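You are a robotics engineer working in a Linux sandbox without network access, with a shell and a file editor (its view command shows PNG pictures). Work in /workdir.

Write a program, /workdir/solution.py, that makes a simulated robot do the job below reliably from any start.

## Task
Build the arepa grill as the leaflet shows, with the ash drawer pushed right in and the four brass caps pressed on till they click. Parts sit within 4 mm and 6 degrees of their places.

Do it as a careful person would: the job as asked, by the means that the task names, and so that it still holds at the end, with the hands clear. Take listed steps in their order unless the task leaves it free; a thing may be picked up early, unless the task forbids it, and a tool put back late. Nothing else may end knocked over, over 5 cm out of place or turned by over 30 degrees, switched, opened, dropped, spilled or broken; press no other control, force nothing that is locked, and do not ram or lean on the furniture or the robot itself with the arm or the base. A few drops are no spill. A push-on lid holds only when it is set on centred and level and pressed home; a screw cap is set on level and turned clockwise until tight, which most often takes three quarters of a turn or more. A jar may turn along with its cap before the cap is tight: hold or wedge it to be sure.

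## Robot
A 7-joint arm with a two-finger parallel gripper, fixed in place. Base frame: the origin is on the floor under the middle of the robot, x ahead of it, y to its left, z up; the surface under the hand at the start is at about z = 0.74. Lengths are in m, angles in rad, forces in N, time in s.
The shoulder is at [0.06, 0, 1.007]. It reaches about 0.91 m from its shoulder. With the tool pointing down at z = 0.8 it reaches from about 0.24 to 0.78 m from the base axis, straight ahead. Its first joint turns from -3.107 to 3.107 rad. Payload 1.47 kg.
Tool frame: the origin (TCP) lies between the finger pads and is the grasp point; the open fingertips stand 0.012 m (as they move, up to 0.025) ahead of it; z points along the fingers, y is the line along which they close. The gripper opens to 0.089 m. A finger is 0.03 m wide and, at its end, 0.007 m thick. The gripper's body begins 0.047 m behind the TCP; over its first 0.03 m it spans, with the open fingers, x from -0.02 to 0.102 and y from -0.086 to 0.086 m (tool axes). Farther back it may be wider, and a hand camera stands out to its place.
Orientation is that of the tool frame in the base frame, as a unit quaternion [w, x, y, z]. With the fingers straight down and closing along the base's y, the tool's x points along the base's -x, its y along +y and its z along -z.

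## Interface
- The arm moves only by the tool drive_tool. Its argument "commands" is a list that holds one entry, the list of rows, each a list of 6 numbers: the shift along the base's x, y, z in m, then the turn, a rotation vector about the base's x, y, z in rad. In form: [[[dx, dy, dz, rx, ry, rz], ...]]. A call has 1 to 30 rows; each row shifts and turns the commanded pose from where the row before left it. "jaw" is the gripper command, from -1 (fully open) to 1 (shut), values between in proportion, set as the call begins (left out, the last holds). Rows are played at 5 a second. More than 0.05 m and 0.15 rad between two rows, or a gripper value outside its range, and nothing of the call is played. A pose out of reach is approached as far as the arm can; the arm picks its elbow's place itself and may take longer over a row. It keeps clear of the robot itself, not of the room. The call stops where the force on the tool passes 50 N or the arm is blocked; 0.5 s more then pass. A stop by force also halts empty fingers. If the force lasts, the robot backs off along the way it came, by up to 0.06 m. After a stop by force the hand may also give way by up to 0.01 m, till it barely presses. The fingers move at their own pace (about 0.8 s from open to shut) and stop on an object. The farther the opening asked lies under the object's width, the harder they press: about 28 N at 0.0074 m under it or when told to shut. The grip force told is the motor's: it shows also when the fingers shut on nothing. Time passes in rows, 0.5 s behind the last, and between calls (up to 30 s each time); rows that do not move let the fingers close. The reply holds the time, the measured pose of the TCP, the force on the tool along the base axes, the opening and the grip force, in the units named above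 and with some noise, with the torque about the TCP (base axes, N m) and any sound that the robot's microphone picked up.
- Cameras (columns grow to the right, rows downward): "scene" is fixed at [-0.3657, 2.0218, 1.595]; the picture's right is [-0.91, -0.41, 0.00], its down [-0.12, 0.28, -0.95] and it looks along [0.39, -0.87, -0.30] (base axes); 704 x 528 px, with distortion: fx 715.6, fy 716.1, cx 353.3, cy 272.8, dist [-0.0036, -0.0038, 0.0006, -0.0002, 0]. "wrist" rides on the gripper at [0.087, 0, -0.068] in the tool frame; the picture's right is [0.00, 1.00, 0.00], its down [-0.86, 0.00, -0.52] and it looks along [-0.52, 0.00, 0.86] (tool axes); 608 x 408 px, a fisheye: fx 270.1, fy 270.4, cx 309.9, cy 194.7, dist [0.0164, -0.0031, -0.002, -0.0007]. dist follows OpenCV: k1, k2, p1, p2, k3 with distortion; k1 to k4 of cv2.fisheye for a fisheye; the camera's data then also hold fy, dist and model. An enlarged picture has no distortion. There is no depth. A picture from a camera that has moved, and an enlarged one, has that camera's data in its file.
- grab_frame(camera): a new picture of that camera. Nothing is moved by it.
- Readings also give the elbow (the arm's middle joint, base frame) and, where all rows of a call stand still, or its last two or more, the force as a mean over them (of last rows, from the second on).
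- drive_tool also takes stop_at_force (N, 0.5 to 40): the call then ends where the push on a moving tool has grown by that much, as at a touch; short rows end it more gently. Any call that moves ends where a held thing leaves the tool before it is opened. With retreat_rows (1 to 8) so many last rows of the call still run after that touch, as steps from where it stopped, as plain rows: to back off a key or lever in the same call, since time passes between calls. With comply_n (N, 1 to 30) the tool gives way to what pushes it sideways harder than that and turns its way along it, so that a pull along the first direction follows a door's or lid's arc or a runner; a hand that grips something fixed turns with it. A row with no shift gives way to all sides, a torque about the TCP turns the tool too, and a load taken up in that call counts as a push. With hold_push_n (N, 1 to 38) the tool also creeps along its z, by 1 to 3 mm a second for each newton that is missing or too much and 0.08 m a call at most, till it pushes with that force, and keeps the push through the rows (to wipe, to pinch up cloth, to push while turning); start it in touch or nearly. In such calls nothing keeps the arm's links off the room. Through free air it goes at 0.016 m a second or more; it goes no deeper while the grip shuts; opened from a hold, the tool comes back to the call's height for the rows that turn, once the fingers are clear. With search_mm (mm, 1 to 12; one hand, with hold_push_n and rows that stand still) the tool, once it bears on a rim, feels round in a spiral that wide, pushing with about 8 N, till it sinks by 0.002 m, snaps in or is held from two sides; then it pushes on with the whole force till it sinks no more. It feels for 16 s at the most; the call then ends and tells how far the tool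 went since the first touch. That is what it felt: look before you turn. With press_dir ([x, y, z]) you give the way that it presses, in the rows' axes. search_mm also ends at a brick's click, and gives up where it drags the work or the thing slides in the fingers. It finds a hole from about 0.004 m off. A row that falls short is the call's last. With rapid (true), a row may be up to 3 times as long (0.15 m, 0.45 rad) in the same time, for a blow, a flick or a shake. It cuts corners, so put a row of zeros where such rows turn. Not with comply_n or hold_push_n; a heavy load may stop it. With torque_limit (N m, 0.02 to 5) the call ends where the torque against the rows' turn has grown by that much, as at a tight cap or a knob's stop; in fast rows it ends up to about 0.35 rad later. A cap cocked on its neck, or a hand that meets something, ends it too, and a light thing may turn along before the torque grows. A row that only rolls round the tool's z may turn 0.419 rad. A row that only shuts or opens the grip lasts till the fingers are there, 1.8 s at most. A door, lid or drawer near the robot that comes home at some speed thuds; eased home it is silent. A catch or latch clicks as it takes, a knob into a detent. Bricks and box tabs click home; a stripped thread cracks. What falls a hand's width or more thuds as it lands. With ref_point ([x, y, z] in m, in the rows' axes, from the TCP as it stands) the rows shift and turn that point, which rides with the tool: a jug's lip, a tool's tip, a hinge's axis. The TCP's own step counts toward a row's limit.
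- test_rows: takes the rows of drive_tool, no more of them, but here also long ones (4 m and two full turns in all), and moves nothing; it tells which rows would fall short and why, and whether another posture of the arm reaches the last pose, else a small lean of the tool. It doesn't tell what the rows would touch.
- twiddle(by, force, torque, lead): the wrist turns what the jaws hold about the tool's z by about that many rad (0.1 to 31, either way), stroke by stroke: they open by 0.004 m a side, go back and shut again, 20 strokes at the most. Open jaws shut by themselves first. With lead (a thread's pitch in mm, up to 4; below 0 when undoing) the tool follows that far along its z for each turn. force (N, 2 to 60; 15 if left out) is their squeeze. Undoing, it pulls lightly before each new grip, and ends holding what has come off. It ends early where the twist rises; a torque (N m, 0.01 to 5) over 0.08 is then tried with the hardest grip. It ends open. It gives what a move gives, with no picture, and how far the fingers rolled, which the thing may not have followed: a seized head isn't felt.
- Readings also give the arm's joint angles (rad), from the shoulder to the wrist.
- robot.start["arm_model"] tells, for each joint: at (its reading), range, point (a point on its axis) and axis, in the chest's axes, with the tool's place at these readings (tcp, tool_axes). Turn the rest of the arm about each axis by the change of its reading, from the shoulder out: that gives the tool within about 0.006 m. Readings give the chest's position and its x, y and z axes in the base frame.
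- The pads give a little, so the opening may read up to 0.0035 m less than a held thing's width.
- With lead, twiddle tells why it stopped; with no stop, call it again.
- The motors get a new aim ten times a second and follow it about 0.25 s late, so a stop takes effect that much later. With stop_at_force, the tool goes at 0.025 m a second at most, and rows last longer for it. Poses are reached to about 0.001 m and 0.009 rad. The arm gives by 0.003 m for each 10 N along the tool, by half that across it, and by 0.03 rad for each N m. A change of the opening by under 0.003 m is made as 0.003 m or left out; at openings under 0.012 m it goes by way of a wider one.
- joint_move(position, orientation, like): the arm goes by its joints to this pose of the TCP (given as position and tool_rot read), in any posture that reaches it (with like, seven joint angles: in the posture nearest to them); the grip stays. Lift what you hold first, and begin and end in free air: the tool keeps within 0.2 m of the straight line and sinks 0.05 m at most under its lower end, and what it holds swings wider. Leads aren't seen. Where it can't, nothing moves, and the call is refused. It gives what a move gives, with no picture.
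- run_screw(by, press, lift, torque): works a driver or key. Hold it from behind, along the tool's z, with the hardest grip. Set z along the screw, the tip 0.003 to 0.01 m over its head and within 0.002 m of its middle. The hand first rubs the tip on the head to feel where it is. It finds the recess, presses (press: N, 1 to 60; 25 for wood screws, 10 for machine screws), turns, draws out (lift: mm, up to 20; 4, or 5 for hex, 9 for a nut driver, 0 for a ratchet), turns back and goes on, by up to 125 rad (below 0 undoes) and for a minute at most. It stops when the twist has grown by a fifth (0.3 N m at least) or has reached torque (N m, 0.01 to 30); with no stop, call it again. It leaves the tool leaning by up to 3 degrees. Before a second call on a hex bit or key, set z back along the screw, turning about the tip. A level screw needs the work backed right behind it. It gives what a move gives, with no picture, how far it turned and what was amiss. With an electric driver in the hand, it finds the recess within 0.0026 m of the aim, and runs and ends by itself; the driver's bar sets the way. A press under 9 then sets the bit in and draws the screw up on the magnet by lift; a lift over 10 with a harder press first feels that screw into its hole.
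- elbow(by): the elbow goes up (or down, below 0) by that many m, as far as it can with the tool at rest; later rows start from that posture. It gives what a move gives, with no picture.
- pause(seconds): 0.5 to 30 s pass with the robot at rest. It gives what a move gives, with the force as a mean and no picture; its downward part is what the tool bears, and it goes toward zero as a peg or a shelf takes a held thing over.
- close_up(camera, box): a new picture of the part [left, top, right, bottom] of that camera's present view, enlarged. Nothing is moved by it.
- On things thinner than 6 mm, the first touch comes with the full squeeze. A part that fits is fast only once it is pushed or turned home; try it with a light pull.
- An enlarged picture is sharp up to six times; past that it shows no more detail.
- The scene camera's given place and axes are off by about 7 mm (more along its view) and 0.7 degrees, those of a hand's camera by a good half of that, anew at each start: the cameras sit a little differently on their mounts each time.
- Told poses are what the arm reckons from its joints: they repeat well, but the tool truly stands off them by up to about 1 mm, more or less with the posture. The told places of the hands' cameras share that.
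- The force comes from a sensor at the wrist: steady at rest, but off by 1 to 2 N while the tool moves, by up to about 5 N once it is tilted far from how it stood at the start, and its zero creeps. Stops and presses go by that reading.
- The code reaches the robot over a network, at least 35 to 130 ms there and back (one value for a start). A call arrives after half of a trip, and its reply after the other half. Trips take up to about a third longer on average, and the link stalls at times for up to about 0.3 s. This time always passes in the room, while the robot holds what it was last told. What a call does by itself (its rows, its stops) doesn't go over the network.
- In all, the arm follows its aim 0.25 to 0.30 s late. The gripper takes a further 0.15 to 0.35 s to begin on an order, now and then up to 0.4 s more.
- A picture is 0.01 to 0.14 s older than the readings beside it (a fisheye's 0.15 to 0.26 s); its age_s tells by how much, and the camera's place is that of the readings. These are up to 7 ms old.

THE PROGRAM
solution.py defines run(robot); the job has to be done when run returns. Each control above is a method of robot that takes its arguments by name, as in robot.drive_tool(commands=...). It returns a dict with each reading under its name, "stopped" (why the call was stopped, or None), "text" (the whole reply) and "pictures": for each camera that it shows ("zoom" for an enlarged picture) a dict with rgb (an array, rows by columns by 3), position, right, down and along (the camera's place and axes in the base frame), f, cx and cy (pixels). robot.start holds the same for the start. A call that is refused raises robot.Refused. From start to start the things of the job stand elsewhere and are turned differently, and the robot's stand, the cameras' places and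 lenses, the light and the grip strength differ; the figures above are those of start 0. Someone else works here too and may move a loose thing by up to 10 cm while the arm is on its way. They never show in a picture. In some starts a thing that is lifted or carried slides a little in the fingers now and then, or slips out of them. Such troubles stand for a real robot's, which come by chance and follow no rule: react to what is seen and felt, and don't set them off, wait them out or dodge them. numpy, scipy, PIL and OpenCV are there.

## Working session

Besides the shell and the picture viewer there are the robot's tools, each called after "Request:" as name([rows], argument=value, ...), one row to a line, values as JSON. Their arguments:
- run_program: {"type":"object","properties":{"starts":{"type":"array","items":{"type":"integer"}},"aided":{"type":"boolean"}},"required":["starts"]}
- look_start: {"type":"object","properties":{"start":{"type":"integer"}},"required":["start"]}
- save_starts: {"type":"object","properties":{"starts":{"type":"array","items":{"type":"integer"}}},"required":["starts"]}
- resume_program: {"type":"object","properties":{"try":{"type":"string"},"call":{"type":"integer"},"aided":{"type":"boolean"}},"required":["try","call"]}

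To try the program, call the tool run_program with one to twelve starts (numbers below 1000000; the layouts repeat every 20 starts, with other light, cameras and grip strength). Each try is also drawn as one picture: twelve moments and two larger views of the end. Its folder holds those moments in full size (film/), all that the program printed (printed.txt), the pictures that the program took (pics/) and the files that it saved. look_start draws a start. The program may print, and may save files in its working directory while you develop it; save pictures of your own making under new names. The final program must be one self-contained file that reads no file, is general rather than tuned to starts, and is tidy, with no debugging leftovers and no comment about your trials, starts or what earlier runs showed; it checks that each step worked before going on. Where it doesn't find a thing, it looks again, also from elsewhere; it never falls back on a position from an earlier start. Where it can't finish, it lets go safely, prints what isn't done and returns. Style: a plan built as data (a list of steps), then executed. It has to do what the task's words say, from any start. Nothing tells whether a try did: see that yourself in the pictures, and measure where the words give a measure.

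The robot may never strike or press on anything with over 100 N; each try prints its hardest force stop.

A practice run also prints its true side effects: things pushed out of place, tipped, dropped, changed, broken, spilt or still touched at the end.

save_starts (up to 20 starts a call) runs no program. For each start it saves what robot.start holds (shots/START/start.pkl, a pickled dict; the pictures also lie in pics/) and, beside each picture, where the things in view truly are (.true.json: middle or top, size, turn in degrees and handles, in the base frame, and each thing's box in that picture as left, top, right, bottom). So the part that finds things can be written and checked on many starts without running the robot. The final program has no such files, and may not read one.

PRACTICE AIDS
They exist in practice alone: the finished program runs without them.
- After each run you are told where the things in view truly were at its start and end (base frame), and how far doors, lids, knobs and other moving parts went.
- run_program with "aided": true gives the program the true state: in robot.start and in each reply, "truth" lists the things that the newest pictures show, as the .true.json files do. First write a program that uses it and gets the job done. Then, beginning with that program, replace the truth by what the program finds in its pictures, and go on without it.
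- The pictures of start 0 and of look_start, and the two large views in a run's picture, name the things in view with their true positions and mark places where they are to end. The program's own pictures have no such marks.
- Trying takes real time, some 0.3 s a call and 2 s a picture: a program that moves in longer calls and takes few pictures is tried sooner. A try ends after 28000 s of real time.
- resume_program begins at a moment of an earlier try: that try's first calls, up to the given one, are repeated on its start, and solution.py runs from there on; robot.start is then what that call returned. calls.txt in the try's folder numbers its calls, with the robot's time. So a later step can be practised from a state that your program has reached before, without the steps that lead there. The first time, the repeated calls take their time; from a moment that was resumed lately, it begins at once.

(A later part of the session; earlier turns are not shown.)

```bash
cd /workdir && ls && wc -l src/*.py dev/spy.py && cat mk.sh && cat dev/spy.py && cat dev/resume.py
```

```text
__pycache__
data
dev
mk.sh
mont.py
pics
runs
shots
show.py
solution.py
src
start0
   177 src/10_geom.py
   140 src/20_models.py
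   222 src/30_vision.py
   151 src/35_bench.py
   214 src/37_search.py
   203 src/40_arm.py
   492 src/45_scene.py
   698 src/50_job.py
   125 dev/spy.py
  2422 total
#!/bin/sh
# ./mk.sh -> dev build with logging; ./mk.sh final -> clean build
cd /workdir; if [ "$1" = final ]; then cat src/*.py > solution.py; else cat src/*.py dev/spy.py $1 > solution.py; fi; python -m py_compile solution.py

# ---- development only: logging
import pickle as _pk, time as _time
_T0=_time.time()
_S={'n':0,'robot':None,'fits':[],'calls':0,'clock':0,'truth':None}
def _f(a,k=1000,d=1): return '['+' '.join(f'{x*k:.{d}f}' for x in a)+']'
_read0=Arm.read
def _read(self,reply):
    _read0(self,reply); _S['clock']=reply.get('clock',0)
    extra={k:v for k,v in reply.items() if 'sound' in k or 'heard' in k}
    if reply.get('stopped') or extra or 'out of reach' in reply['text']:
        print(f"    c{_S['calls']} t{_S['clock']:.0f} at {_f(reply['position'])} F{_f(self.force,1)} w{self.opening*1000:.1f} {'touch' if 'as much as was asked' in (reply.get('stopped') or '') else reply.get('stopped')} {extra or ''}",'OUT OF REACH' if 'out of reach' in reply['text'] else '')
    new={k for k in set(reply)-_S.setdefault('keys',set(reply)) if not k.startswith(('stopped in','mean','joints all'))}
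    if new: print('    new keys',{k:reply[k] for k in new if k!='pictures'}); _S['keys']|=new
Arm.read=_read
class _Robot:
    def __init__(s,r): s._r=r; s.start=r.start; s.Refused=r.Refused
    def __getattr__(s,n):
        f=getattr(s._r,n)
        def g(**k):
            _S['calls']+=1; r=f(**k)
            if 'truth' in r: _S['truth']=r['truth']
            for w in ('click','thud','crack','heard','sound'):
                if w in r['text'].lower(): print(f"    c{_S['calls']} SOUND",[l for l in r['text'].splitlines() if w in l.lower()]); break
            open('texts.txt','a').write(f"--{_S['calls']} {n} { {a:b for a,b in k.items() if a!='commands'} }\n{r['text']}\n")
            return r
        return g
_sight0=Builder.sight
def _sight(self,thing,view,spread,pivot=None,**k):
    before=thing.pose; rs=[]
    global fit
    f0=fit
    def f1(*a,**kk):
        r=f0(*a,**kk); rs.append(r); return r
    fit=f1
    try: ok=_sight0(self,thing,view,spread,pivot,**k)
    finally: fit=f0
    r=min(rs,key=lambda r:np.abs(r.pose-thing.pose).sum()) if ok else max(rs,key=lambda r:r.support)
    P=np.eye(4) if pivot is None else pivot
    d=step_between(np.eye(4),inv(before@P)@r.pose@P); _S['n']+=1
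    tr=''
    if _S['truth']:
        c=apply(r.pose,thing.shape.middle); key={'side panel':'notched','end panel':'ledged'}.get(thing.name,thing.name)
        ts=[t for t in _S['truth'] if key in t['name']]
        if ts:
            t=min(ts,key=lambda t:np.linalg.norm(c-t['centre'])); tr=f" vs truth {_f(c-t['centre'])} yaw {wrap(yaw_of(r.pose)/DEG-t['yaw'],90):.1f} tilt {t['tilt']}"
            if thing is self.held: tr+=f" slid {_f(self.arm.pose[:3,:3].T@(t['centre']-apply(self.arm.pose@inv(self.held_by.pose),thing.shape.middle)))}"
    print(f"  s{_S['n']} c{_S['calls']} {thing.name}{' (held)' if thing is self.held else ''} sup {'>'.join('%.2f'%x.support for x in rs)}/{r.samples}{'' if ok else ' UNSEEN'} d{_f(d[:3])}{_f(d[3:],1/DEG)}{tr}")
    _pk.dump(dict(name=thing.name,rgb=cv2.imencode('.jpg',view.rgb,[1,97])[1],focal=view.focal,centre=view.centre,fisheye=view.fisheye,pose=view.pose,told=view.told,tool=self.arm.pose,opening=self.arm.opening,
        before=before,after=r.pose,spread=spread,pivot=pivot,group=[(t.name,inv(thing.pose)@t.pose) for t in self.scene.group(thing)],
        others=[(t.name,t.pose) for t in self.scene.things if t not in self.scene.group(thing)]),open(f"s{_S['n']:03d}.pkl",'wb'))
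    return ok
Builder.sight=_sight
def _wrap(cls,name,show):
    f=getattr(cls,name)
    def g(self,*a,**k):
        show(self,*a); return f(self,*a,**k)
    setattr(cls,name,g)
_wrap(Builder,'take',lambda s,p,g:print(f"  take {p.name} {_f(p.pose[:3,3])} cost {g.cost:.1f} lean {180-tilt_of(p.pose@g.entry)/DEG:.0f} w {g.width*1e3:.0f} stretch {stretch(p.pose@g.entry):.3f} roll {wrist_roll(p.pose@g.entry)/DEG:.0f}"))
_sw0=Builder.sight_swing
def _sw(s):
    try: _sw0(s)
    finally: print(f"  swing: tilt {tilt_of(s.held.pose)/DEG:.0f} tool lean {180-tilt_of(s.arm.pose)/DEG:.0f} w{s.arm.opening*1000:.1f}")
Builder.sight_swing=_sw
_wrap(Builder,'square_up',lambda s:print(f"  square up c{_S['calls']}"))
_wrap(Builder,'shove',lambda s,p:print(f"  shove {p.name} c{_S['calls']} caution {s.scene.caution:.2f}"))
_wrap(Builder,'drag',lambda s,k,r:print(f"  drag {k} {len(r)} from {_f(r[0][:2,3])} {yaw_of(r[0])/DEG:.0f} to {_f(r[-1][:2,3])} {yaw_of(r[-1])/DEG:.0f}"))
_wrap(Builder,'let_go',lambda s,*a:print(f"  let go at {_f((inv(s.base.pose)@s.held.pose)[:3,3])} F{_f(s.arm.force,1)} w{s.arm.opening*1000:.1f}"))
_push0=Builder.push
def _push(self,c,w,r,f,done):
    def d(s): print(f"  push short {s*1000:.1f} F{_f(self.arm.force,1)} {self.arm.sounds}"); return done(s)
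    return _push0(self,c,w,r,f,d)
Builder.push=_push
_wrap(Builder,'place_base',lambda s:print(f"  height {s.scene.height:.4f} mount {_f(s.arm.mount_error[:3,3])}"))
def _dump(b,**more):
    T=b.scene.things
    _pk.dump(dict(height=b.scene.height,err=b.arm.mount_error,things=[(t.name,t.pose,None if t.carrier is None else 'arm' if t.carrier is b.arm else T.index(t.carrier)) for t in T],
        fitted=[T.index(t) for t in b.fitted],step=_S['step'],edge=b.scene.to_edge.astype(np.float16),clutter=b.scene.to_clutter.astype(np.float16),
        held=b.held and (T.index(b.held),tuple(b.held_by),b.taken_from,b.seat),part=b.part in T and T.index(b.part),**more),open(f"state_{_S['calls']:04d}.pkl",'wb'))
def _keep(b,v):
    return dict(rgb=cv2.imencode('.jpg',v.rgb,[1,97])[1],focal=v.focal,centre=v.centre,fisheye=v.fisheye,pose=v.pose,told=v.told,tool=b.arm.pose,opening=b.arm.opening,truth=_S['truth'])
_hunt0=Builder.hunt
def _hunt(b,part,guesses=()):
    _dump(b); T=b.scene.things; P=part.pose; call=_S['calls']; print(f"  HUNT {part.name} c{call} t{_S['clock']:.0f} from {_f(part.middle(),d=0)}")
    things=[(t.name,t.pose,T.index(t.carrier) if t.carrier in T else None) for t in T if t is not part]; vs=[]; log=[]
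    f0,f2,v0=Finder.fit_fallen,Finder.fit_in_place,b.arm.view
    def logged(f,k):
        def g(self,*a):
            r=f(self,*a); log.append((len(vs),Fit(r[1],r[0],k))); return r
        return g
    def v1(p):
        v=v0(p); vs.append(_keep(b,v)); return v
    Finder.fit_fallen,Finder.fit_in_place,b.arm.view=logged(f0,''),logged(f2,'*'),v1; found=None
    try: _hunt0(b,part,guesses); found=part.pose
    finally:
        Finder.fit_fallen,Finder.fit_in_place=f0,f2; del b.arm.view; true=None
        for n in sorted({n for n,_ in log}):
            rs=sorted((r for m,r in log if m==n),key=lambda r:-r.support); rs=[r for i,r in enumerate(rs) if all(apart(r.pose,q.pose)[0]>.006 or r.pose[:3,2]@q.pose[:3,2]<.9 for q in rs[:i])][:3]
            print(f"    views {n}:",' | '.join(f"{r.support:.2f}{r.samples} {_f(apply(r.pose,part.shape.middle)-[0,0,b.scene.height],d=0)} t{tilt_of(r.pose)/DEG:.0f}" for r in rs))
        key={'side panel':'notched','end panel':'ledged'}.get(part.name,part.name); ts=[t for v in vs for t in v['truth'] or [] if key in t['name']]
        if ts and found is not None:
            true=min(ts[::-1],key=lambda t:np.linalg.norm(part.middle()-t['centre'])); print(f"    vs truth {_f(part.middle()-true['centre'])} tilt {true['tilt']}")
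        _pk.dump(dict(views=vs[:12],name=part.name,pose=P,true=true,found=found,guesses=list(guesses),height=b.scene.height,things=things,edge=b.scene.to_edge.astype(np.float16),clutter=b.scene.to_clutter.astype(np.float16)),open(f'fall{call:04d}.pkl','wb'))
Builder.hunt=_hunt
_wrap(Builder,'shift_part',lambda s,p,m:print(f"  shift {p.name} tilt {tilt_of(p.pose)/DEG:.0f} to {_f(m.spot[:3,3],d=0)} tilt {tilt_of(m.spot)/DEG:.0f} drop {(m.release-m.spot)[2,3]*1e3:.0f} lean {180-tilt_of(p.pose@m.grip.pose)/DEG:.0f}>{180-tilt_of(m.release@m.grip.pose)/DEG:.0f} cpu{_time.process_time():.0f}"))
def _titled(step):
    def g(b,*a):
        print(f"== {step.title} c{_S['calls']} t{_S['clock']:.0f} cpu{_time.process_time():.0f} real{_time.time()-_T0:.0f} rss{__import__('resource').getrusage(0).ru_maxrss>>10}")
        _S['step']=_TITLES.index(step.title); _dump(b)
        return getattr(b,step.action.__name__)(*a)
    return step._replace(action=g)
_TITLES=[s.title for s in PLAN]
_el0=Arm.lift_elbow
_rd1=Arm.read
def _rd(self,r): _rd1(self,r); _S['J']=np.array(r['joint angles'])
Arm.read=_rd
def _el(self):
    c,t,J=_S['calls'],_S['clock'],_S['J']; _el0(self)
    if _S['calls']>c: print(f"  elbow c{c} {_S['clock']-t:.1f}s {_f(J,1/DEG,0)} > {_f(_S['J'],1/DEG,0)}")
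Arm.lift_elbow=_el
_wrap(Builder,'unfold',lambda s:print(f"  unfold c{_S['calls']}"))
PLAN=[_titled(s) for s in PLAN]
_run0=run
def run(robot):
    _run0(_Robot(robot)); print(" "*2600+f"END c{_S['calls']} t{_S['clock']:.0f} cpu{_time.process_time():.0f} real{_time.time()-_T0:.0f} rss{__import__('resource').getrusage(0).ru_maxrss>>10}")
# python dev/resume.py RUN CALL -> solution.py that carries on from that state
import sys,base64,zlib,os,pickle
raw=open(f'/workdir/runs/{sys.argv[1]}/state_{int(sys.argv[2]):04d}.pkl','rb').read()
open('/tmp/res.py','w').write(f'''
import base64 as _b64,zlib as _zl
_D=_pk.loads(_zl.decompress(_b64.b64decode({base64.b64encode(zlib.compress(raw))!r})))
_init0=Builder.__init__
def _init(self,robot):
    if 'wrist' not in robot.start.get('pictures',{{}}): robot.start=dict(robot.start,pictures=robot.grab_frame(camera='wrist')['pictures'])
    _init0(self,robot); sc=self.scene; sc.height=_D['height']; self.arm.mount_error=_D['err']
    sc.to_edge=_D['edge'].astype(float); sc.to_clutter=_D['clutter'].astype(float)
    sc.things=[Thing(n,P) for n,P,c in _D['things']]
    for t,(n,P,c) in zip(sc.things,_D['things']):
        if isinstance(c,int): t.hand_over(sc.things[c])
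    self.base=sc.named('base')[0]; self.fitted=[sc.things[i] for i in _D['fitted']]; _S['calls']+={int(sys.argv[2])}
    self.arm.look()
    if _D.get('part') and sc.things[_D['part']] not in self.fitted:
        self.part=sc.things[_D['part']]; self.astray=True; self.taken_from=self.part.pose; self.held_by=KINDS[self.part.name].grips[0]
Builder.__init__=_init
PLAN=PLAN[_D['step']:{sys.argv[3] if len(sys.argv)>3 else ''}]
''')
os.system('/workdir/mk.sh /tmp/res.py')
```

```bash
cd /workdir && sed -i "s/_S={'n':0,/_S={'step':0,'n':0,/" dev/spy.py && python dev/resume.py 020_start120 196 8 && cat src/50_job.py
```

```text
# -------------------------------------------------------------------------------------- the job

BENCH_HEIGHT = 0.74
CRUISE = 0.165
DRAWER_PUSH = grips((0, -93.3, 5), [-90], 0, 0, (-18,))[0].pose


def spreads(*rows):
    """Expected shifts (millimetres) and turns (degrees) of a thing: the usual ones, then wider ones."""
    return np.array(rows) * np.repeat([MM, DEG], 3)


FROM_ABOVE = spreads([7, 7, 0, 0, 0, 3.5], [16, 16, 0, 0, 0, 8])
UNDERFOOT = spreads([2.5, 2.5, 0, 0, 0, 1.2], [8, 8, 0, 0, 0, 4])
LYING = spreads([4, 4, 1, 0, 0, 2], [12, 12, 1, 0, 0, 6])
STANDING = spreads([3, 3, 0.7, 1.2, 0.7, 1.5], [5, 5, 3, 3, 2, 3])
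CRADLED = spreads([0.8, 1.5, 0.3, 0, 0, 0.3], [2, 3, 1, 0.5, 0, 1])
IN_HAND = spreads([1.2, 0.7, 1.5, 0.7, 0.6, 0.7], [1.2, 0.7, 9, 0.7, 0.6, 0.7], [4, 0.7, 4, 1, 3, 1], [9, 0.7, 9, 1, 9, 1])
HINGED = spreads([1.5, 2, 2, 4, 1.5, 1])[0]
AT_REST = {"post": STANDING, "side panel": STANDING, "end panel": STANDING, "bar": CRADLED,
           "drawer": LYING, "grate": LYING, "cap": LYING * [1, 1, 1, 0, 0, 0]}
SEARCH_PLACES = np.array(list(itertools.product((0.42, 0.68), (-0.5, -0.25, 0, 0.25, 0.5))))


def lies_in(pose, seat):
    distance, angle = apart(pose, seat)
    return distance < 4 * MM and angle < 5 * DEG


def between_rails(pose):
    """Whether the drawer, so posed in the base, can be pushed the rest of its way."""
    aside, out, above = np.abs(pose - DRAWER_SEAT)[:3, 3]
    return aside < 8 * MM and out < DRAWER_RUN - 10 * MM and above < 12 * MM and apart(pose, DRAWER_SEAT)[1] < 10 * DEG


class Builder:
    """Carries out the steps of the plan."""

    def __init__(self, robot):
        self.arm, self.scene = Arm(robot), Scene(BENCH_HEIGHT)
        self.base, self.fitted = None, []
        # The part that is being dealt with, its grip, where it was and what carried it, and its seat in the base.
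        self.part = self.held_by = self.taken_from = self.taken_off = self.seat = None
        self.astray = False

    # ------------------------------------------------------------------------------ getting about

    def raised(self, tool, clearance=CRUISE):
        """The pose, lifted till the hand is so far above the bench."""
        lowest = arm_points(tool, self.arm.opening)[0][:, 2].min()
        return pulled_in(shift(z=max(self.scene.height + clearance - lowest, 0)) @ tool)

    def detour(self, goal):
        """Poses by which a small held part goes round other things, among which it would be hard to get at if it fell."""
        held, direct = self.held, self.arm.poses_through([goal], 0.5)
        if not held or held.shape.radius > 70 * MM:
            return []
        grasp = held.local @ shift(*held.shape.middle)
        corners = over_bare_bench(self.scene, held.middle(), (goal @ grasp)[:3, 3], without=[held])
        run, low = np.cumsum(np.linalg.norm(np.diff(corners, axis=0), axis=1)), min(self.arm.aim[2, 3], goal[2, 3])
        tools = [direct[round(part / run[-1] * (len(direct) - 1))] for part in run[:-1]]
        return [shift(*corner - (tool @ grasp)[:2, 3], low - tool[2, 3]) @ tool for corner, tool in zip(corners[1:], tools)]

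    def crossing(self, goal):
        """Poses that lead from above the tool to above a goal. The empty hand goes over the whole kit; a
        part is carried no higher than the things on its way demand."""
        arm, scene, held = self.arm, self.scene, self.held
        poses = np.array([pulled_in(pose) for pose in arm.poses_through([*self.detour(goal), goal], 0.6 if held else 0.9)])
        floor = np.maximum(cv2.dilate(scene.relief(without=[held]), disc(20 * MM)) + 20 * MM, 0 if held else CRUISE)
        load = apply(held.local, held.shape.skin(8 * MM)) if held else np.zeros((0, 3))
        ways = [np.vstack([arm_points(pose, arm.opening)[0], apply(pose, load)]) for pose in poses]
        lacking = np.array([(scene.height + values_at(floor, way) - way[:, 2]).max() for way in ways])
        lacking[[0, -1]] = np.maximum(lacking[[0, -1]], 0)
        least = poses[:, 2, 3] + lacking
        arch = np.minimum(np.maximum.accumulate(least), np.maximum.accumulate(least[::-1])[::-1])
        count = np.arange(len(arch))
        poses[:, 2, 3] = (arch - 25 * MM * np.maximum(np.abs(count - count[:, None]) - 1, 0)).max(axis=1)
        return [pulled_in(pose) for pose in poses]

    def travel(self, goal, opening=None):
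        """Rises, crosses the bench, and comes down to a pose."""
        arm = self.arm
        if arm.cramped or arm.twisted and not self.held:
            self.unfold()
        if self.held:
            opening = None
            arm.lift_elbow()
        if opening is not None and abs(opening - arm.opening) > 2 * MM:
            arm.move(self.raised(arm.aim))
        arm.move(*self.crossing(goal), goal, pace=0.9 if self.held else 1.0, opening=opening)

    def unfold(self):
        """Rises well clear of the bench, bit by bit if a joint is at its end, and gives the arm its plainest posture."""
        arm = self.arm
        for _ in range(30):
            with suppress(OutOfReach):
                arm.move(self.raised(arm.aim), self.raised(arm.aim, 0.34 if self.held else 0.28))
                out = bearing(arm.pose)
                return arm.unfold(hand(apply(flat(*SHOULDER[:2], self.scene.height, out), [0.44, 0, 0.35]), out))
            arm.lift_elbow()
        raise Trouble("the arm cannot rise")

    def vantage(self, pose, height):
        """A pose from which the camera looks down on a place; the more steeply, the farther out it is."""
        out = bearing(pose)
        lean = np.interp(np.linalg.norm(pose[:2, 3] - SHOULDER[:2]), [0.33, 0.5], [0, CAMERA_SLANT])
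        spot = apply(flat(*pose[:2, 3], self.scene.height, out), [-0.02 - 0.09 * lean, 0, height])
        return self.raised(hand(spot, out, lean))

    def three_sides(self, place):
        """Poses from which the camera looks down on a place from three sides."""
        out = np.linalg.norm(place[:2] - SHOULDER[:2])
        middle = flat(*SHOULDER[:2], 0, bearing(shift(*place))) @ shift(x=np.clip(out, 0.47, 0.7))
        return [self.vantage(middle @ shift(*offset), 0.24) for offset in ((0, 0.11), (-0.1 if out > 0.6 else 0.1, 0), (0, -0.11))]

    def standpoint(self, part, tool):
        """Where to look at a part from, with the fingers drawn back to this pose: a panel is hard to judge edge-on."""
        sides = [shift(z=12 * MM) @ tool @ shift(y=y) for y in (-40 * MM, 40 * MM) if part.name in PANELS]
        sides = [side for side in sides if self.scene.room(side, self.held_by.opening, self.scene.solids()) > 0]
        return min(filter(within_reach, sides), key=lambda side: abs(stretch(side) - 0.4), default=tool)

    # ------------------------------------------------------------------------------------ looking

    def sight(self, thing, view, choices, pivot=None):
        """Fits a thing, with all that it carries, to a view; tells how surely it is there, if at all."""
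        shape, others = self.scene.group_shape(thing), self.scene.solids(without=self.scene.group(thing))
        best, gain = Fit(thing.pose, 0.0, 0), 0.14 if thing is self.held else 0.07
        for spread in choices:
            if best.support < PLAINLY_SEEN:
                found = fit(shape, thing.pose, [view], spread, others, pivot)
                best = found if found.support > best.support + gain else best
        if best.support > thing.least_support:
            thing.pose = best.pose
            return best.support
        return 0.0

    def close_up(self, thing, margin=8):
        return self.arm.look_at(np.vstack([other.corners() for other in self.scene.group(thing)]), margin)

    def sight_part(self, part):
        """Whether a part is seen from here, about where it should be."""
        if part.carrier is None:
            return self.sight(part, self.close_up(part), LYING, level_axes(part.shape, part.pose))
        return self.sight(part, self.close_up(part), AT_REST[part.name])

    def glance(self, thing, turns=(0,)):
        """Whether a thing lies on the bench about where it was, after one of the turns, as seen from here."""
        view, last, found = self.close_up(thing, 14), thing.pose, []
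        for angle in turns:
            thing.pose = last @ turn(z=angle * DEG)
            found.append((self.sight(thing, view, FROM_ABOVE, level_axes(thing.shape, thing.pose)), thing.pose))
        support, thing.pose = max(found, key=lambda pair: pair[0])
        return support > 0

    def inspect(self, thing, turns=(0,)):
        """The same, as seen from right above it."""
        self.travel(self.vantage(thing.pose, 0.26 if thing is self.base and self.fitted else 0.22), FULL_OPENING)
        return self.glance(thing, turns)

    def tour(self, stations, look):
        """The views that look gives at each of the stations, from the nearer end on."""
        views, nearer_last = [], apart(self.arm.pose, stations[-1])[0] < apart(self.arm.pose, stations[0])[0]
        for station in stations[::-1] if nearer_last else stations:
            self.travel(station, FULL_OPENING)
            views.append(look())
        return views

    def scan(self):
        """Views of the whole bench from above."""
        stations = [hand((0.52, y, self.scene.height + 0.37), 0, CAMERA_SLANT) for y in np.linspace(0.44, -0.44, 5)]
        return self.tour(stations, self.arm.look)

    def locate(self, thing, turns=(0,)):
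        """Finds a thing on the bench: where it was, else round about, else anywhere."""
        last, others = thing.pose, self.scene.solids(without=self.scene.group(thing))
        if self.inspect(thing, turns):
            return
        if thing.name in RESTS:
            return self.hunt(thing)
        for look_round in (lambda: [self.arm.look()], self.scan):
            found = Bench(look_round(), self.scene.height).find(thing.name, self.scene.group_shape(thing), others)
            for thing.pose in sorted(found[:4], key=lambda pose: apart(pose, last)[0] > 0.15)[:3]:
                if self.inspect(thing, LOOKALIKES.get(thing.name, [0])):
                    return
        thing.pose = last
        raise Trouble(f"the {thing.name} was not found")

    def hunt(self, part, guesses=()):
        """Finds a part that has fallen or been moved, however it lies: round where it was, else farther off."""
        finder, last = Finder(self.scene, part), part.middle()[:2]
        farther = [place for place in SEARCH_PLACES if values_at(self.scene.to_edge, place) > -50 * MM]
        for place in last, *sorted(farther, key=lambda place: np.linalg.norm(place - last)):
            finds = finder.likeliest(self.tour(self.three_sides(place), self.arm.look), place, [part.pose, *guesses])
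            if finds:
                middle = apply(finds[0].pose, part.shape.middle)
                views = self.tour(self.three_sides(middle), lambda: self.arm.look_at(middle + (part.shape.radius + 0.02) * box(1, 1, 0)))
                support, pose = finder.surest(finds, views)
                if support > (0.37 if place is last else 0.55):
                    part.carrier, part.local, part.least_support = None, pose, min(SEEN, support - 0.15)
                    return
        raise Trouble(f"the {part.name} was not found")

    def look_round_base(self):
        """Makes sure of where the base is, and of the loose parts near it."""
        self.locate(self.base)
        near = [part for part in self.scene.named("grate", "cap", "drawer")
                if part.carrier is None and apart(part.pose, self.base.pose)[0] < 0.3]
        for part in [part for part in near if not self.glance(part)]:
            self.locate(part)

    def calibrate(self):
        """Learns how the camera sits on the hand, and, by touch, how high the bench is."""
        arm, base, views = self.arm, self.base, []
        out = bearing(base.pose)
        for yaw, lean in ((-90 * DEG, 0), (0, 0), (90 * DEG, 0), (0, CAMERA_SLANT)):
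            spot = apply(flat(*base.pose[:3, 3], out + yaw), [-0.02 - 0.04 * lean, 0, 0.22 - 0.05 * lean])
            self.travel(pulled_in(hand(spot, out + yaw, lean)), FULL_OPENING)
            views.append(self.close_up(base, 14))
        _, base.pose, support = fit_mount(views, base.shape, base.pose)
        if support < SEEN:
            raise Trouble("the base is not where it was")
        touch = hand(apply(base.pose, [0, 0, PLATE_TOP * MM + fingertip(0)]), out)
        self.travel(shift(z=15 * MM) @ touch, 0.0)
        untouched = arm.feel(shift(z=-7 * MM) @ touch, 4, stride=1.5 * MM)
        error = arm.pose[2, 3] - touch[2, 3]
        arm.move(shift(z=40 * MM) @ touch)
        if untouched or abs(error) > 6 * MM:
            raise Trouble("the base was not felt where it was seen")
        self.scene.height += error
        arm.mount_error, base.pose, _ = fit_mount(views, base.shape, shift(z=error) @ base.pose)

    def survey(self):
        """Finds all the parts, and what else is on the bench."""
        scene = self.scene = Scene(self.scene.height)

        def add(name):
            for pose in bench.find(name, loaded_shape(name, PACKED.get(name, ())), scene.solids()):
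                thing = Thing(name, pose)
                scene.things += [thing, *(Thing(part, pose @ place, thing) for part, place in PACKED.get(name, ()))]
                return thing
            raise Trouble(f"the {name} was not found")

        views = self.scan()
        bench = Bench(views, scene.height)
        self.base = add("base")
        self.calibrate()
        for view in views:
            view.pose = view.told @ self.arm.mount_error
        bench = Bench(views, scene.height)
        found = [add(name) for name in ("rack", "grate", "drawer", "holder")]
        caps = bench.caps(scene.solids())[:4]
        if len(caps) < 4:
            raise Trouble("not all the caps were found")
        scene.things += [Thing("cap", pose) for pose in caps]
        top, clutter = bench.top_and_clutter(scene.solids())
        scene.to_edge, scene.to_clutter = distance_from(~top), distance_from(clutter)
        for thing in *found, self.base:
            self.locate(thing, LOOKALIKES.get(thing.name, [0]))

    # ------------------------------------------------------------------------ taking and leaving

    def reach_in(self, tool):
        """Brings the open fingers from just behind a pose to it."""
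        self.arm.settle(tool @ BACK_OFF)
        if not self.arm.feel(tool, 8):
            self.arm.move(tool @ BACK_OFF, pace=0.4)
            raise Trouble("the fingers met something")

    def pinch(self, grip):
        self.arm.grip(0)
        if not 0.4 * grip.width < self.arm.opening or abs(self.arm.opening - grip.width) > 4 * MM:
            self.open_and_leave(grip)
            raise Trouble("the fingers did not close on the part")

    def open_and_leave(self, grip):
        self.arm.grip(min(max(grip.opening, self.arm.opening + 4 * MM), FULL_OPENING))
        self.arm.move(pulled_in(self.arm.aim @ BACK_OFF), pace=0.4)

    @property
< truncated lines 281-399 >
...t.name not in PANELS:
            return self.taken_from
        spots = free_spots(self.scene, part, RESTS[part.name][-1], working_area([self.base.pose])[1])
        moves = moves_to(self.scene, part, part.pose, spots, self.present_grip())
        return next((move.release for move in moves), self.taken_from)

    def recover(self):
        """Puts down a part that is of no use as it is held, and looks for one that has gone astray."""
        part, grip = self.part, self.held_by
        if self.lost_hold:
            part.hand_over(None)
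            self.astray = True
            self.arm.grip(grip.opening)
        elif self.held:
            part.failed_grips[id(grip)] += 2
            if self.seat is None or part.failed_grips[id(grip)] > (4 if part.name in PANELS else 2):
                self.astray = True
                self.put_down(self.resting_place(part))
            elif part.name in PANELS and grip.width < 4 * MM:
                self.square_up()
        if self.astray:
            self.hunt(part, [self.taken_from] + ([] if self.seat is None else [self.base.pose @ self.seat]))
            self.astray = False

    # ----------------------------------------------------------------------------------- the base

    def clear_way(self, route):
        """Moves loose parts out of the way of the base, of the drawer, and of the hand."""
        swept, beside = working_area(route)
        for part in self.scene.named("grate", "cap"):
            if part.carrier is None and (self.scene.cover([part]) & (swept | beside if part.name == "cap" else swept)).any():
                move = first_move(self.scene, part, swept | beside, lambda spot: True)
                if not move:
                    self.shove(part)
                    raise Trouble(f"the {part.name} could not be lifted out of the way")
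                self.shift_part(part, move)

    def drag(self, sense, leg):
        """Draws the base along a leg of its route, as far as one grip allows."""
        arm, base, scene = self.arm, self.base, self.scene
        others, way = scene.solids(without=scene.group(base)), unit(leg[-1][:3, 3] - leg[0][:3, 3])

        def merit(grip):
            tools = [pose @ grip.pose for pose in leg]
            free = list(itertools.takewhile(lambda tool: usable(scene, grip.opening, tool, others, 0), tools))
            lever = 0 if sense else np.cross(way, tools[0][:3, 3] - leg[0][:3, 3])[2]
            roll = max(abs(wrist_roll(tool)) for tool in tools)
            return len(free) - 20 * abs(lever) - 0.1 * roll - 10 * base.failed_grips[id(grip)], grip, free

        options = [merit(grip) for grip in rib_grips(sense) if usable(scene, grip.opening, base.pose @ grip.entry, scene.solids(), 0)]
        _, grip, tools = max(options, key=lambda option: option[0], default=(0, None, []))
        if len(tools) < 3:
            raise Trouble("the base cannot be gripped")
        self.travel(base.pose @ grip.entry @ BACK_OFF, grip.opening)
        if not self.sight(base, self.close_up(base), UNDERFOOT):
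            return
        self.reach_in(base.pose @ grip.entry)
        if not sense:
            self.pinch(grip)
            tools.append(shift(*7 * MM * unit(tools[-1][:3, 3] - tools[-3][:3, 3])) @ tools[-1])
        try:
            pressed = [shift(z=-2 * MM * abs(sense)) @ tool for tool in tools]
            arm.feel(pressed[0], 35)
            for first in range(1, len(pressed), 5):
                some = pressed[first:first + 5]
                rows = [step_between(*pair) / 2 for pair in zip([arm.aim, *some], some) for _ in range(2)]
                if not arm.drive(rows, stop_at_force=35) or sense and abs(arm.torque[2]) < 0.15:
                    break
            else:
                arm.drive([STILL] * 3)
        finally:
            moved = arm.pose @ inv(grip.pose)
            base.pose = flat(*moved[:2, 3], scene.height, yaw_of(moved))
            if sense:
                arm.feel(arm.aim @ inv(grip.pose) @ grip.entry, 15)
            self.open_and_leave(grip)
        distance, angle = apart(base.pose, leg[0])
        if distance < 6 * MM and angle < 2 * DEG:
            base.failed_grips[id(grip)] += 1
            raise Trouble("the base did not follow")

    def place_base(self):
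        """Brings the base to where the arm can work all round it, and clears the drawer's lane."""
        for number in range(1, 13):
            self.look_round_base()
            legs = base_route(self.scene, reluctance=0.5 * number)
            self.clear_way([self.base.pose, *(pose for _, leg in legs for pose in leg)])
            if not legs:
                return
            self.drag(*legs[0])
        raise Trouble("the base could not be brought into place")

    def clear_lane(self):
        self.look_round_base()
        self.clear_way([self.base.pose])

    # ---------------------------------------------------------------------------- fitting a part

    def at(self, seat, out=0.0, height=0.0):
        """The tool's pose that holds the part so far out of, and above, its seat."""
        return self.holding(self.base.pose @ shift(y=-out, z=height) @ seat)

    def short_of(self, seat):
        """How far the part still is from its seat, along the base's axes."""
        return (inv(self.base.pose) @ self.part.pose)[:3, 3] - seat[:3, 3]

    def line_up(self, seat, out, height):
        """Carries the held part to a pose off its seat, and sights it and the grill there."""
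        part, base = self.held, self.base
        self.travel(self.at(seat, out, height))
        around = np.vstack([apply(base.pose @ seat, part.shape.corners), part.corners()])
        view = self.arm.look_at(np.vstack([around + side for side in box(25, 25, 0) * MM]))
        self.check_hold(view)
        if not self.sight(base, view, UNDERFOOT, pivot=shift(*seat[:3, 3])):
            self.locate(base)
            raise Trouble("the base is not where it was")

    def lower_in(self, seat):
        """Lowers the held part into its seat, and lets go once it is felt to be there."""
        arm, part, mouth = self.arm, self.held, KINDS[self.held.name].mouth
        self.line_up(seat, 0, mouth + 20 * MM)
        arm.settle(self.at(seat, height=mouth + 10 * MM))
        if part.name not in PANELS or arm.feel(self.at(seat, height=mouth - 10 * MM), 4, stride=2 * MM):
            arm.feel(self.at(seat, height=-6 * MM), 10, stride=4 * MM)
        self.check_grip()
        short = self.short_of(seat)[2]
        if short > KINDS[part.name].play:
            arm.feel(shift(z=mouth + 20 * MM - short) @ arm.aim, 30)
            raise Trouble(f"the {part.name} did not go down")
        self.let_go(self.base)
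        self.check_place()

    def slide_in(self, seat):
        """Sets the drawer down before the grill, and runs it in between the rails."""
        arm = self.arm
        self.line_up(seat, DRAWER_RUN + 10 * MM, 100 * MM)
        arm.lift_elbow()
        arm.move(self.at(seat, DRAWER_RUN + 10 * MM, 30 * MM), pace=0.7)
        arm.settle(self.at(seat, DRAWER_RUN, 15 * MM))
        arm.feel(self.at(seat, DRAWER_RUN, 1 * MM), 4)
        arm.feel(self.at(seat, 6 * MM, 1 * MM), 10)
        self.check_grip()
        if -self.short_of(seat)[1] > KINDS["drawer"].play:
            arm.feel(self.at(seat, DRAWER_RUN + 10 * MM, 2 * MM), 30)
            raise Trouble("the drawer did not go in")
        self.let_go(self.base)

    def push(self, contact, way, run, force, done):
        """Pushes with shut fingers, from so far before the pose where they should meet resistance, deeper and
        deeper till done holds for how far before it they are; tells whether it came to that."""
        arm, start = self.arm, shift(*-run * way) @ contact
        if apart(arm.aim, start @ BACK_OFF)[0] > 60 * MM:
            self.travel(start @ BACK_OFF, 0.0)
        arm.move(start @ BACK_OFF, opening=0.0, pace=0.5)
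        arm.move(start, pace=0.4)
        for depth in 10 * MM, 20 * MM, 32 * MM:
            arm.feel(shift(*depth * way) @ contact, force, stride=2 * MM)
            home = done((contact[:3, 3] - arm.pose[:3, 3]) @ way)
            if home:
                break
        arm.move(start, start @ BACK_OFF, pace=0.4)
        return home

    def push_drawer(self):
        run = 25 * MM - self.short_of(self.seat)[1]
        if not self.push(self.base.pose @ self.seat @ DRAWER_PUSH, self.base.pose[:3, 1], run, 10, lambda short: short < 4 * MM):
            self.look_again("did not go right in")
        self.check_place()

    def press_cap(self):
        contact = hand(apply(self.base.pose @ self.seat, [0, 0, CAP_TOP * MM + fingertip(0)]), heading(self.arm.aim))
        if not self.push(contact, np.array([0, 0, -1.0]), 12 * MM, 40, lambda short: "snap" in self.arm.sounds):
            self.look_again("did not click")

    def look_again(self, fault):
        """Reports a fault of the part that is being fitted, and sees to it that the part is looked for."""
        self.astray = True
        self.locate(self.base)
        raise Trouble(f"the {self.part.name} {fault}")

    def spares(self, name):
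        """The parts of that name that are still to be fitted: one that is being dealt with, then the nearest."""
        return sorted((part for part in self.scene.named(name) if part not in self.fitted),
                      key=lambda part: (part is not self.part, np.linalg.norm(part.pose[:2, 3] - SHOULDER[:2])))

    def fetch(self, name, goals):
        """Takes a spare part with a grip that also serves at one of the goals; lays it more handily first, if need be."""
        scene, choices, kept_free = self.scene, KINDS[name].grips, working_area([self.base.pose])[1]
        bend = -15 * DEG if name in (*PANELS, "drawer") else WELL_BENT
        for _ in range(5):
            for part in self.spares(name):
                choice = choose_grip(scene, part, choices, goals, bend=bend)
                if choice:
                    self.seat = inv(self.base.pose) @ choice[1]
                    self.take(part, choice[0])
                    if apart(part.local, inv(choice[0].pose))[1] > 3 * DEG:
                        choice = choose_grip(scene, part, self.present_grip(), goals, bend=bend)
                        self.seat = choice and inv(self.base.pose) @ choice[1]
                        if not choice:
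                            raise Trouble(f"the {name} hangs askew")
                    return
                move = first_move(scene, part, kept_free, lambda spot: choose_grip(scene, part, choices, goals, spot, bend))
                if move:
                    self.shift_part(part, move)
                    break
            else:
                loose = [part for part in self.spares(name) if part.carrier is None]
                if not loose:
                    break
                self.shove(loose[0])
        raise Trouble(f"there is no grip for the {name}")

    def check_place(self):
        """Checks by sight that the part sits in its seat."""
        part = self.part
        part.carrier, part.local = self.base, self.seat
        if self.arm.opening < self.held_by.width:
            self.arm.grip(self.held_by.opening)
        self.arm.settle(self.standpoint(part, self.arm.aim))
        if not self.sight_part(part) or not lies_in(part.local, self.seat):
            self.look_again("is not seen in its place")
        part.local = self.seat

    def mount(self, name, seat, way, finish):
        """Brings a part to its seat in the given way, unless it has been found there after trouble, and finishes it."""
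        seats, found_in = [seat @ turn(z=angle * DEG) for angle in KINDS[name].turns], []
        if not self.held and self.part in self.spares(name):
            pose = inv(self.base.pose) @ self.part.pose
            found_in = [seat for seat in seats if lies_in(pose, seat) or name == "drawer" and between_rails(pose)]
        if found_in:
            self.seat = found_in[0]
        else:
            if not self.held:
                self.fetch(name, [self.base.pose @ seat for seat in seats])
            way(self, self.seat)
        if finish:
            finish(self)
        self.part.carrier, self.part.local = self.base, self.seat
        self.fitted.append(self.part)

    def withdraw(self):
        self.locate(self.base)

    def give_up(self):
        """Puts back what is held, and takes the hand out of the way."""
        with suppress(Trouble, self.arm.robot.Refused):
            if self.held and not self.lost_hold:
                self.put_down(self.taken_from, self.taken_off)
        with suppress(Trouble, self.arm.robot.Refused):
            self.arm.grip(min(self.arm.opening + 20 * MM, FULL_OPENING))
            self.arm.move(self.raised(self.arm.aim, 0.25), pace=0.5)

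    def attempt(self, step):
        """Carries out a step, and tries again after trouble till the same one keeps coming up; tells whether it was done."""
        troubles, self.scene.caution = Counter(), 1.0
        while max(troubles.values(), default=0) < 4 and troubles.total() < 12:
            try:
                self.recover()
                step.action(self, *step.arguments)
                return True
            except (Trouble, self.arm.robot.Refused) as trouble:
                print(f"{step.title}: {trouble}")
                troubles[str(trouble)] += 1
        return False


Step = namedtuple("Step", "title action arguments", defaults=[()])
POST_FOOT = SOCKET_TOP - TENON
CORNERS = [(x, y) for y in (SOCKET_Y, -SOCKET_Y) for x in (-SOCKET_X, SOCKET_X)]


def mounting(name, places, way, finish=None):
    """The steps that fit a part in each of the places."""
    return [Step(f"{name} {number} of {len(places)}", Builder.mount, (name, part_pose(*place), way, finish))
            for number, place in enumerate(places, 1)]


PLAN = [
    Step("unfolding the arm", Builder.unfold),
    Step("finding the parts", Builder.survey),
    Step("base", Builder.place_base),
    *mounting("post", [(x, y, POST_FOOT) for x, y in CORNERS], Builder.lower_in),
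    *mounting("side panel", [(0, y, SOCKET_TOP) for y in (SOCKET_Y, -SOCKET_Y)], Builder.lower_in),
    *mounting("end panel", [(x, 0, SOCKET_TOP, 90) for x in (-SOCKET_X, SOCKET_X)], Builder.lower_in),
    Step("clearing the drawer's lane", Builder.clear_lane),
    *mounting("drawer", [(0, STOP_Y - 2.5 - DRAWER_BACK, PLATE_TOP)], Builder.slide_in, Builder.push_drawer),
    *mounting("grate", [(0, 0, SOCKET_TOP + LEDGE_TOP)], Builder.lower_in),
    *mounting("bar", [(x, 0, SOCKET_TOP + NOTCH_FLOOR + 5) for x in NOTCHES], Builder.lower_in),
    *mounting("cap", [(x, y, POST_FOOT + POST_TOP) for x, y in CORNERS], Builder.lower_in, Builder.press_cap),
    Step("withdrawing", Builder.withdraw),
]


def run(robot):
    builder = Builder(robot)
    for number, step in enumerate(PLAN):
        if not builder.attempt(step):
            builder.give_up()
            print("Not done:", ", ".join(step.title for step in PLAN[number:]))
            return
```

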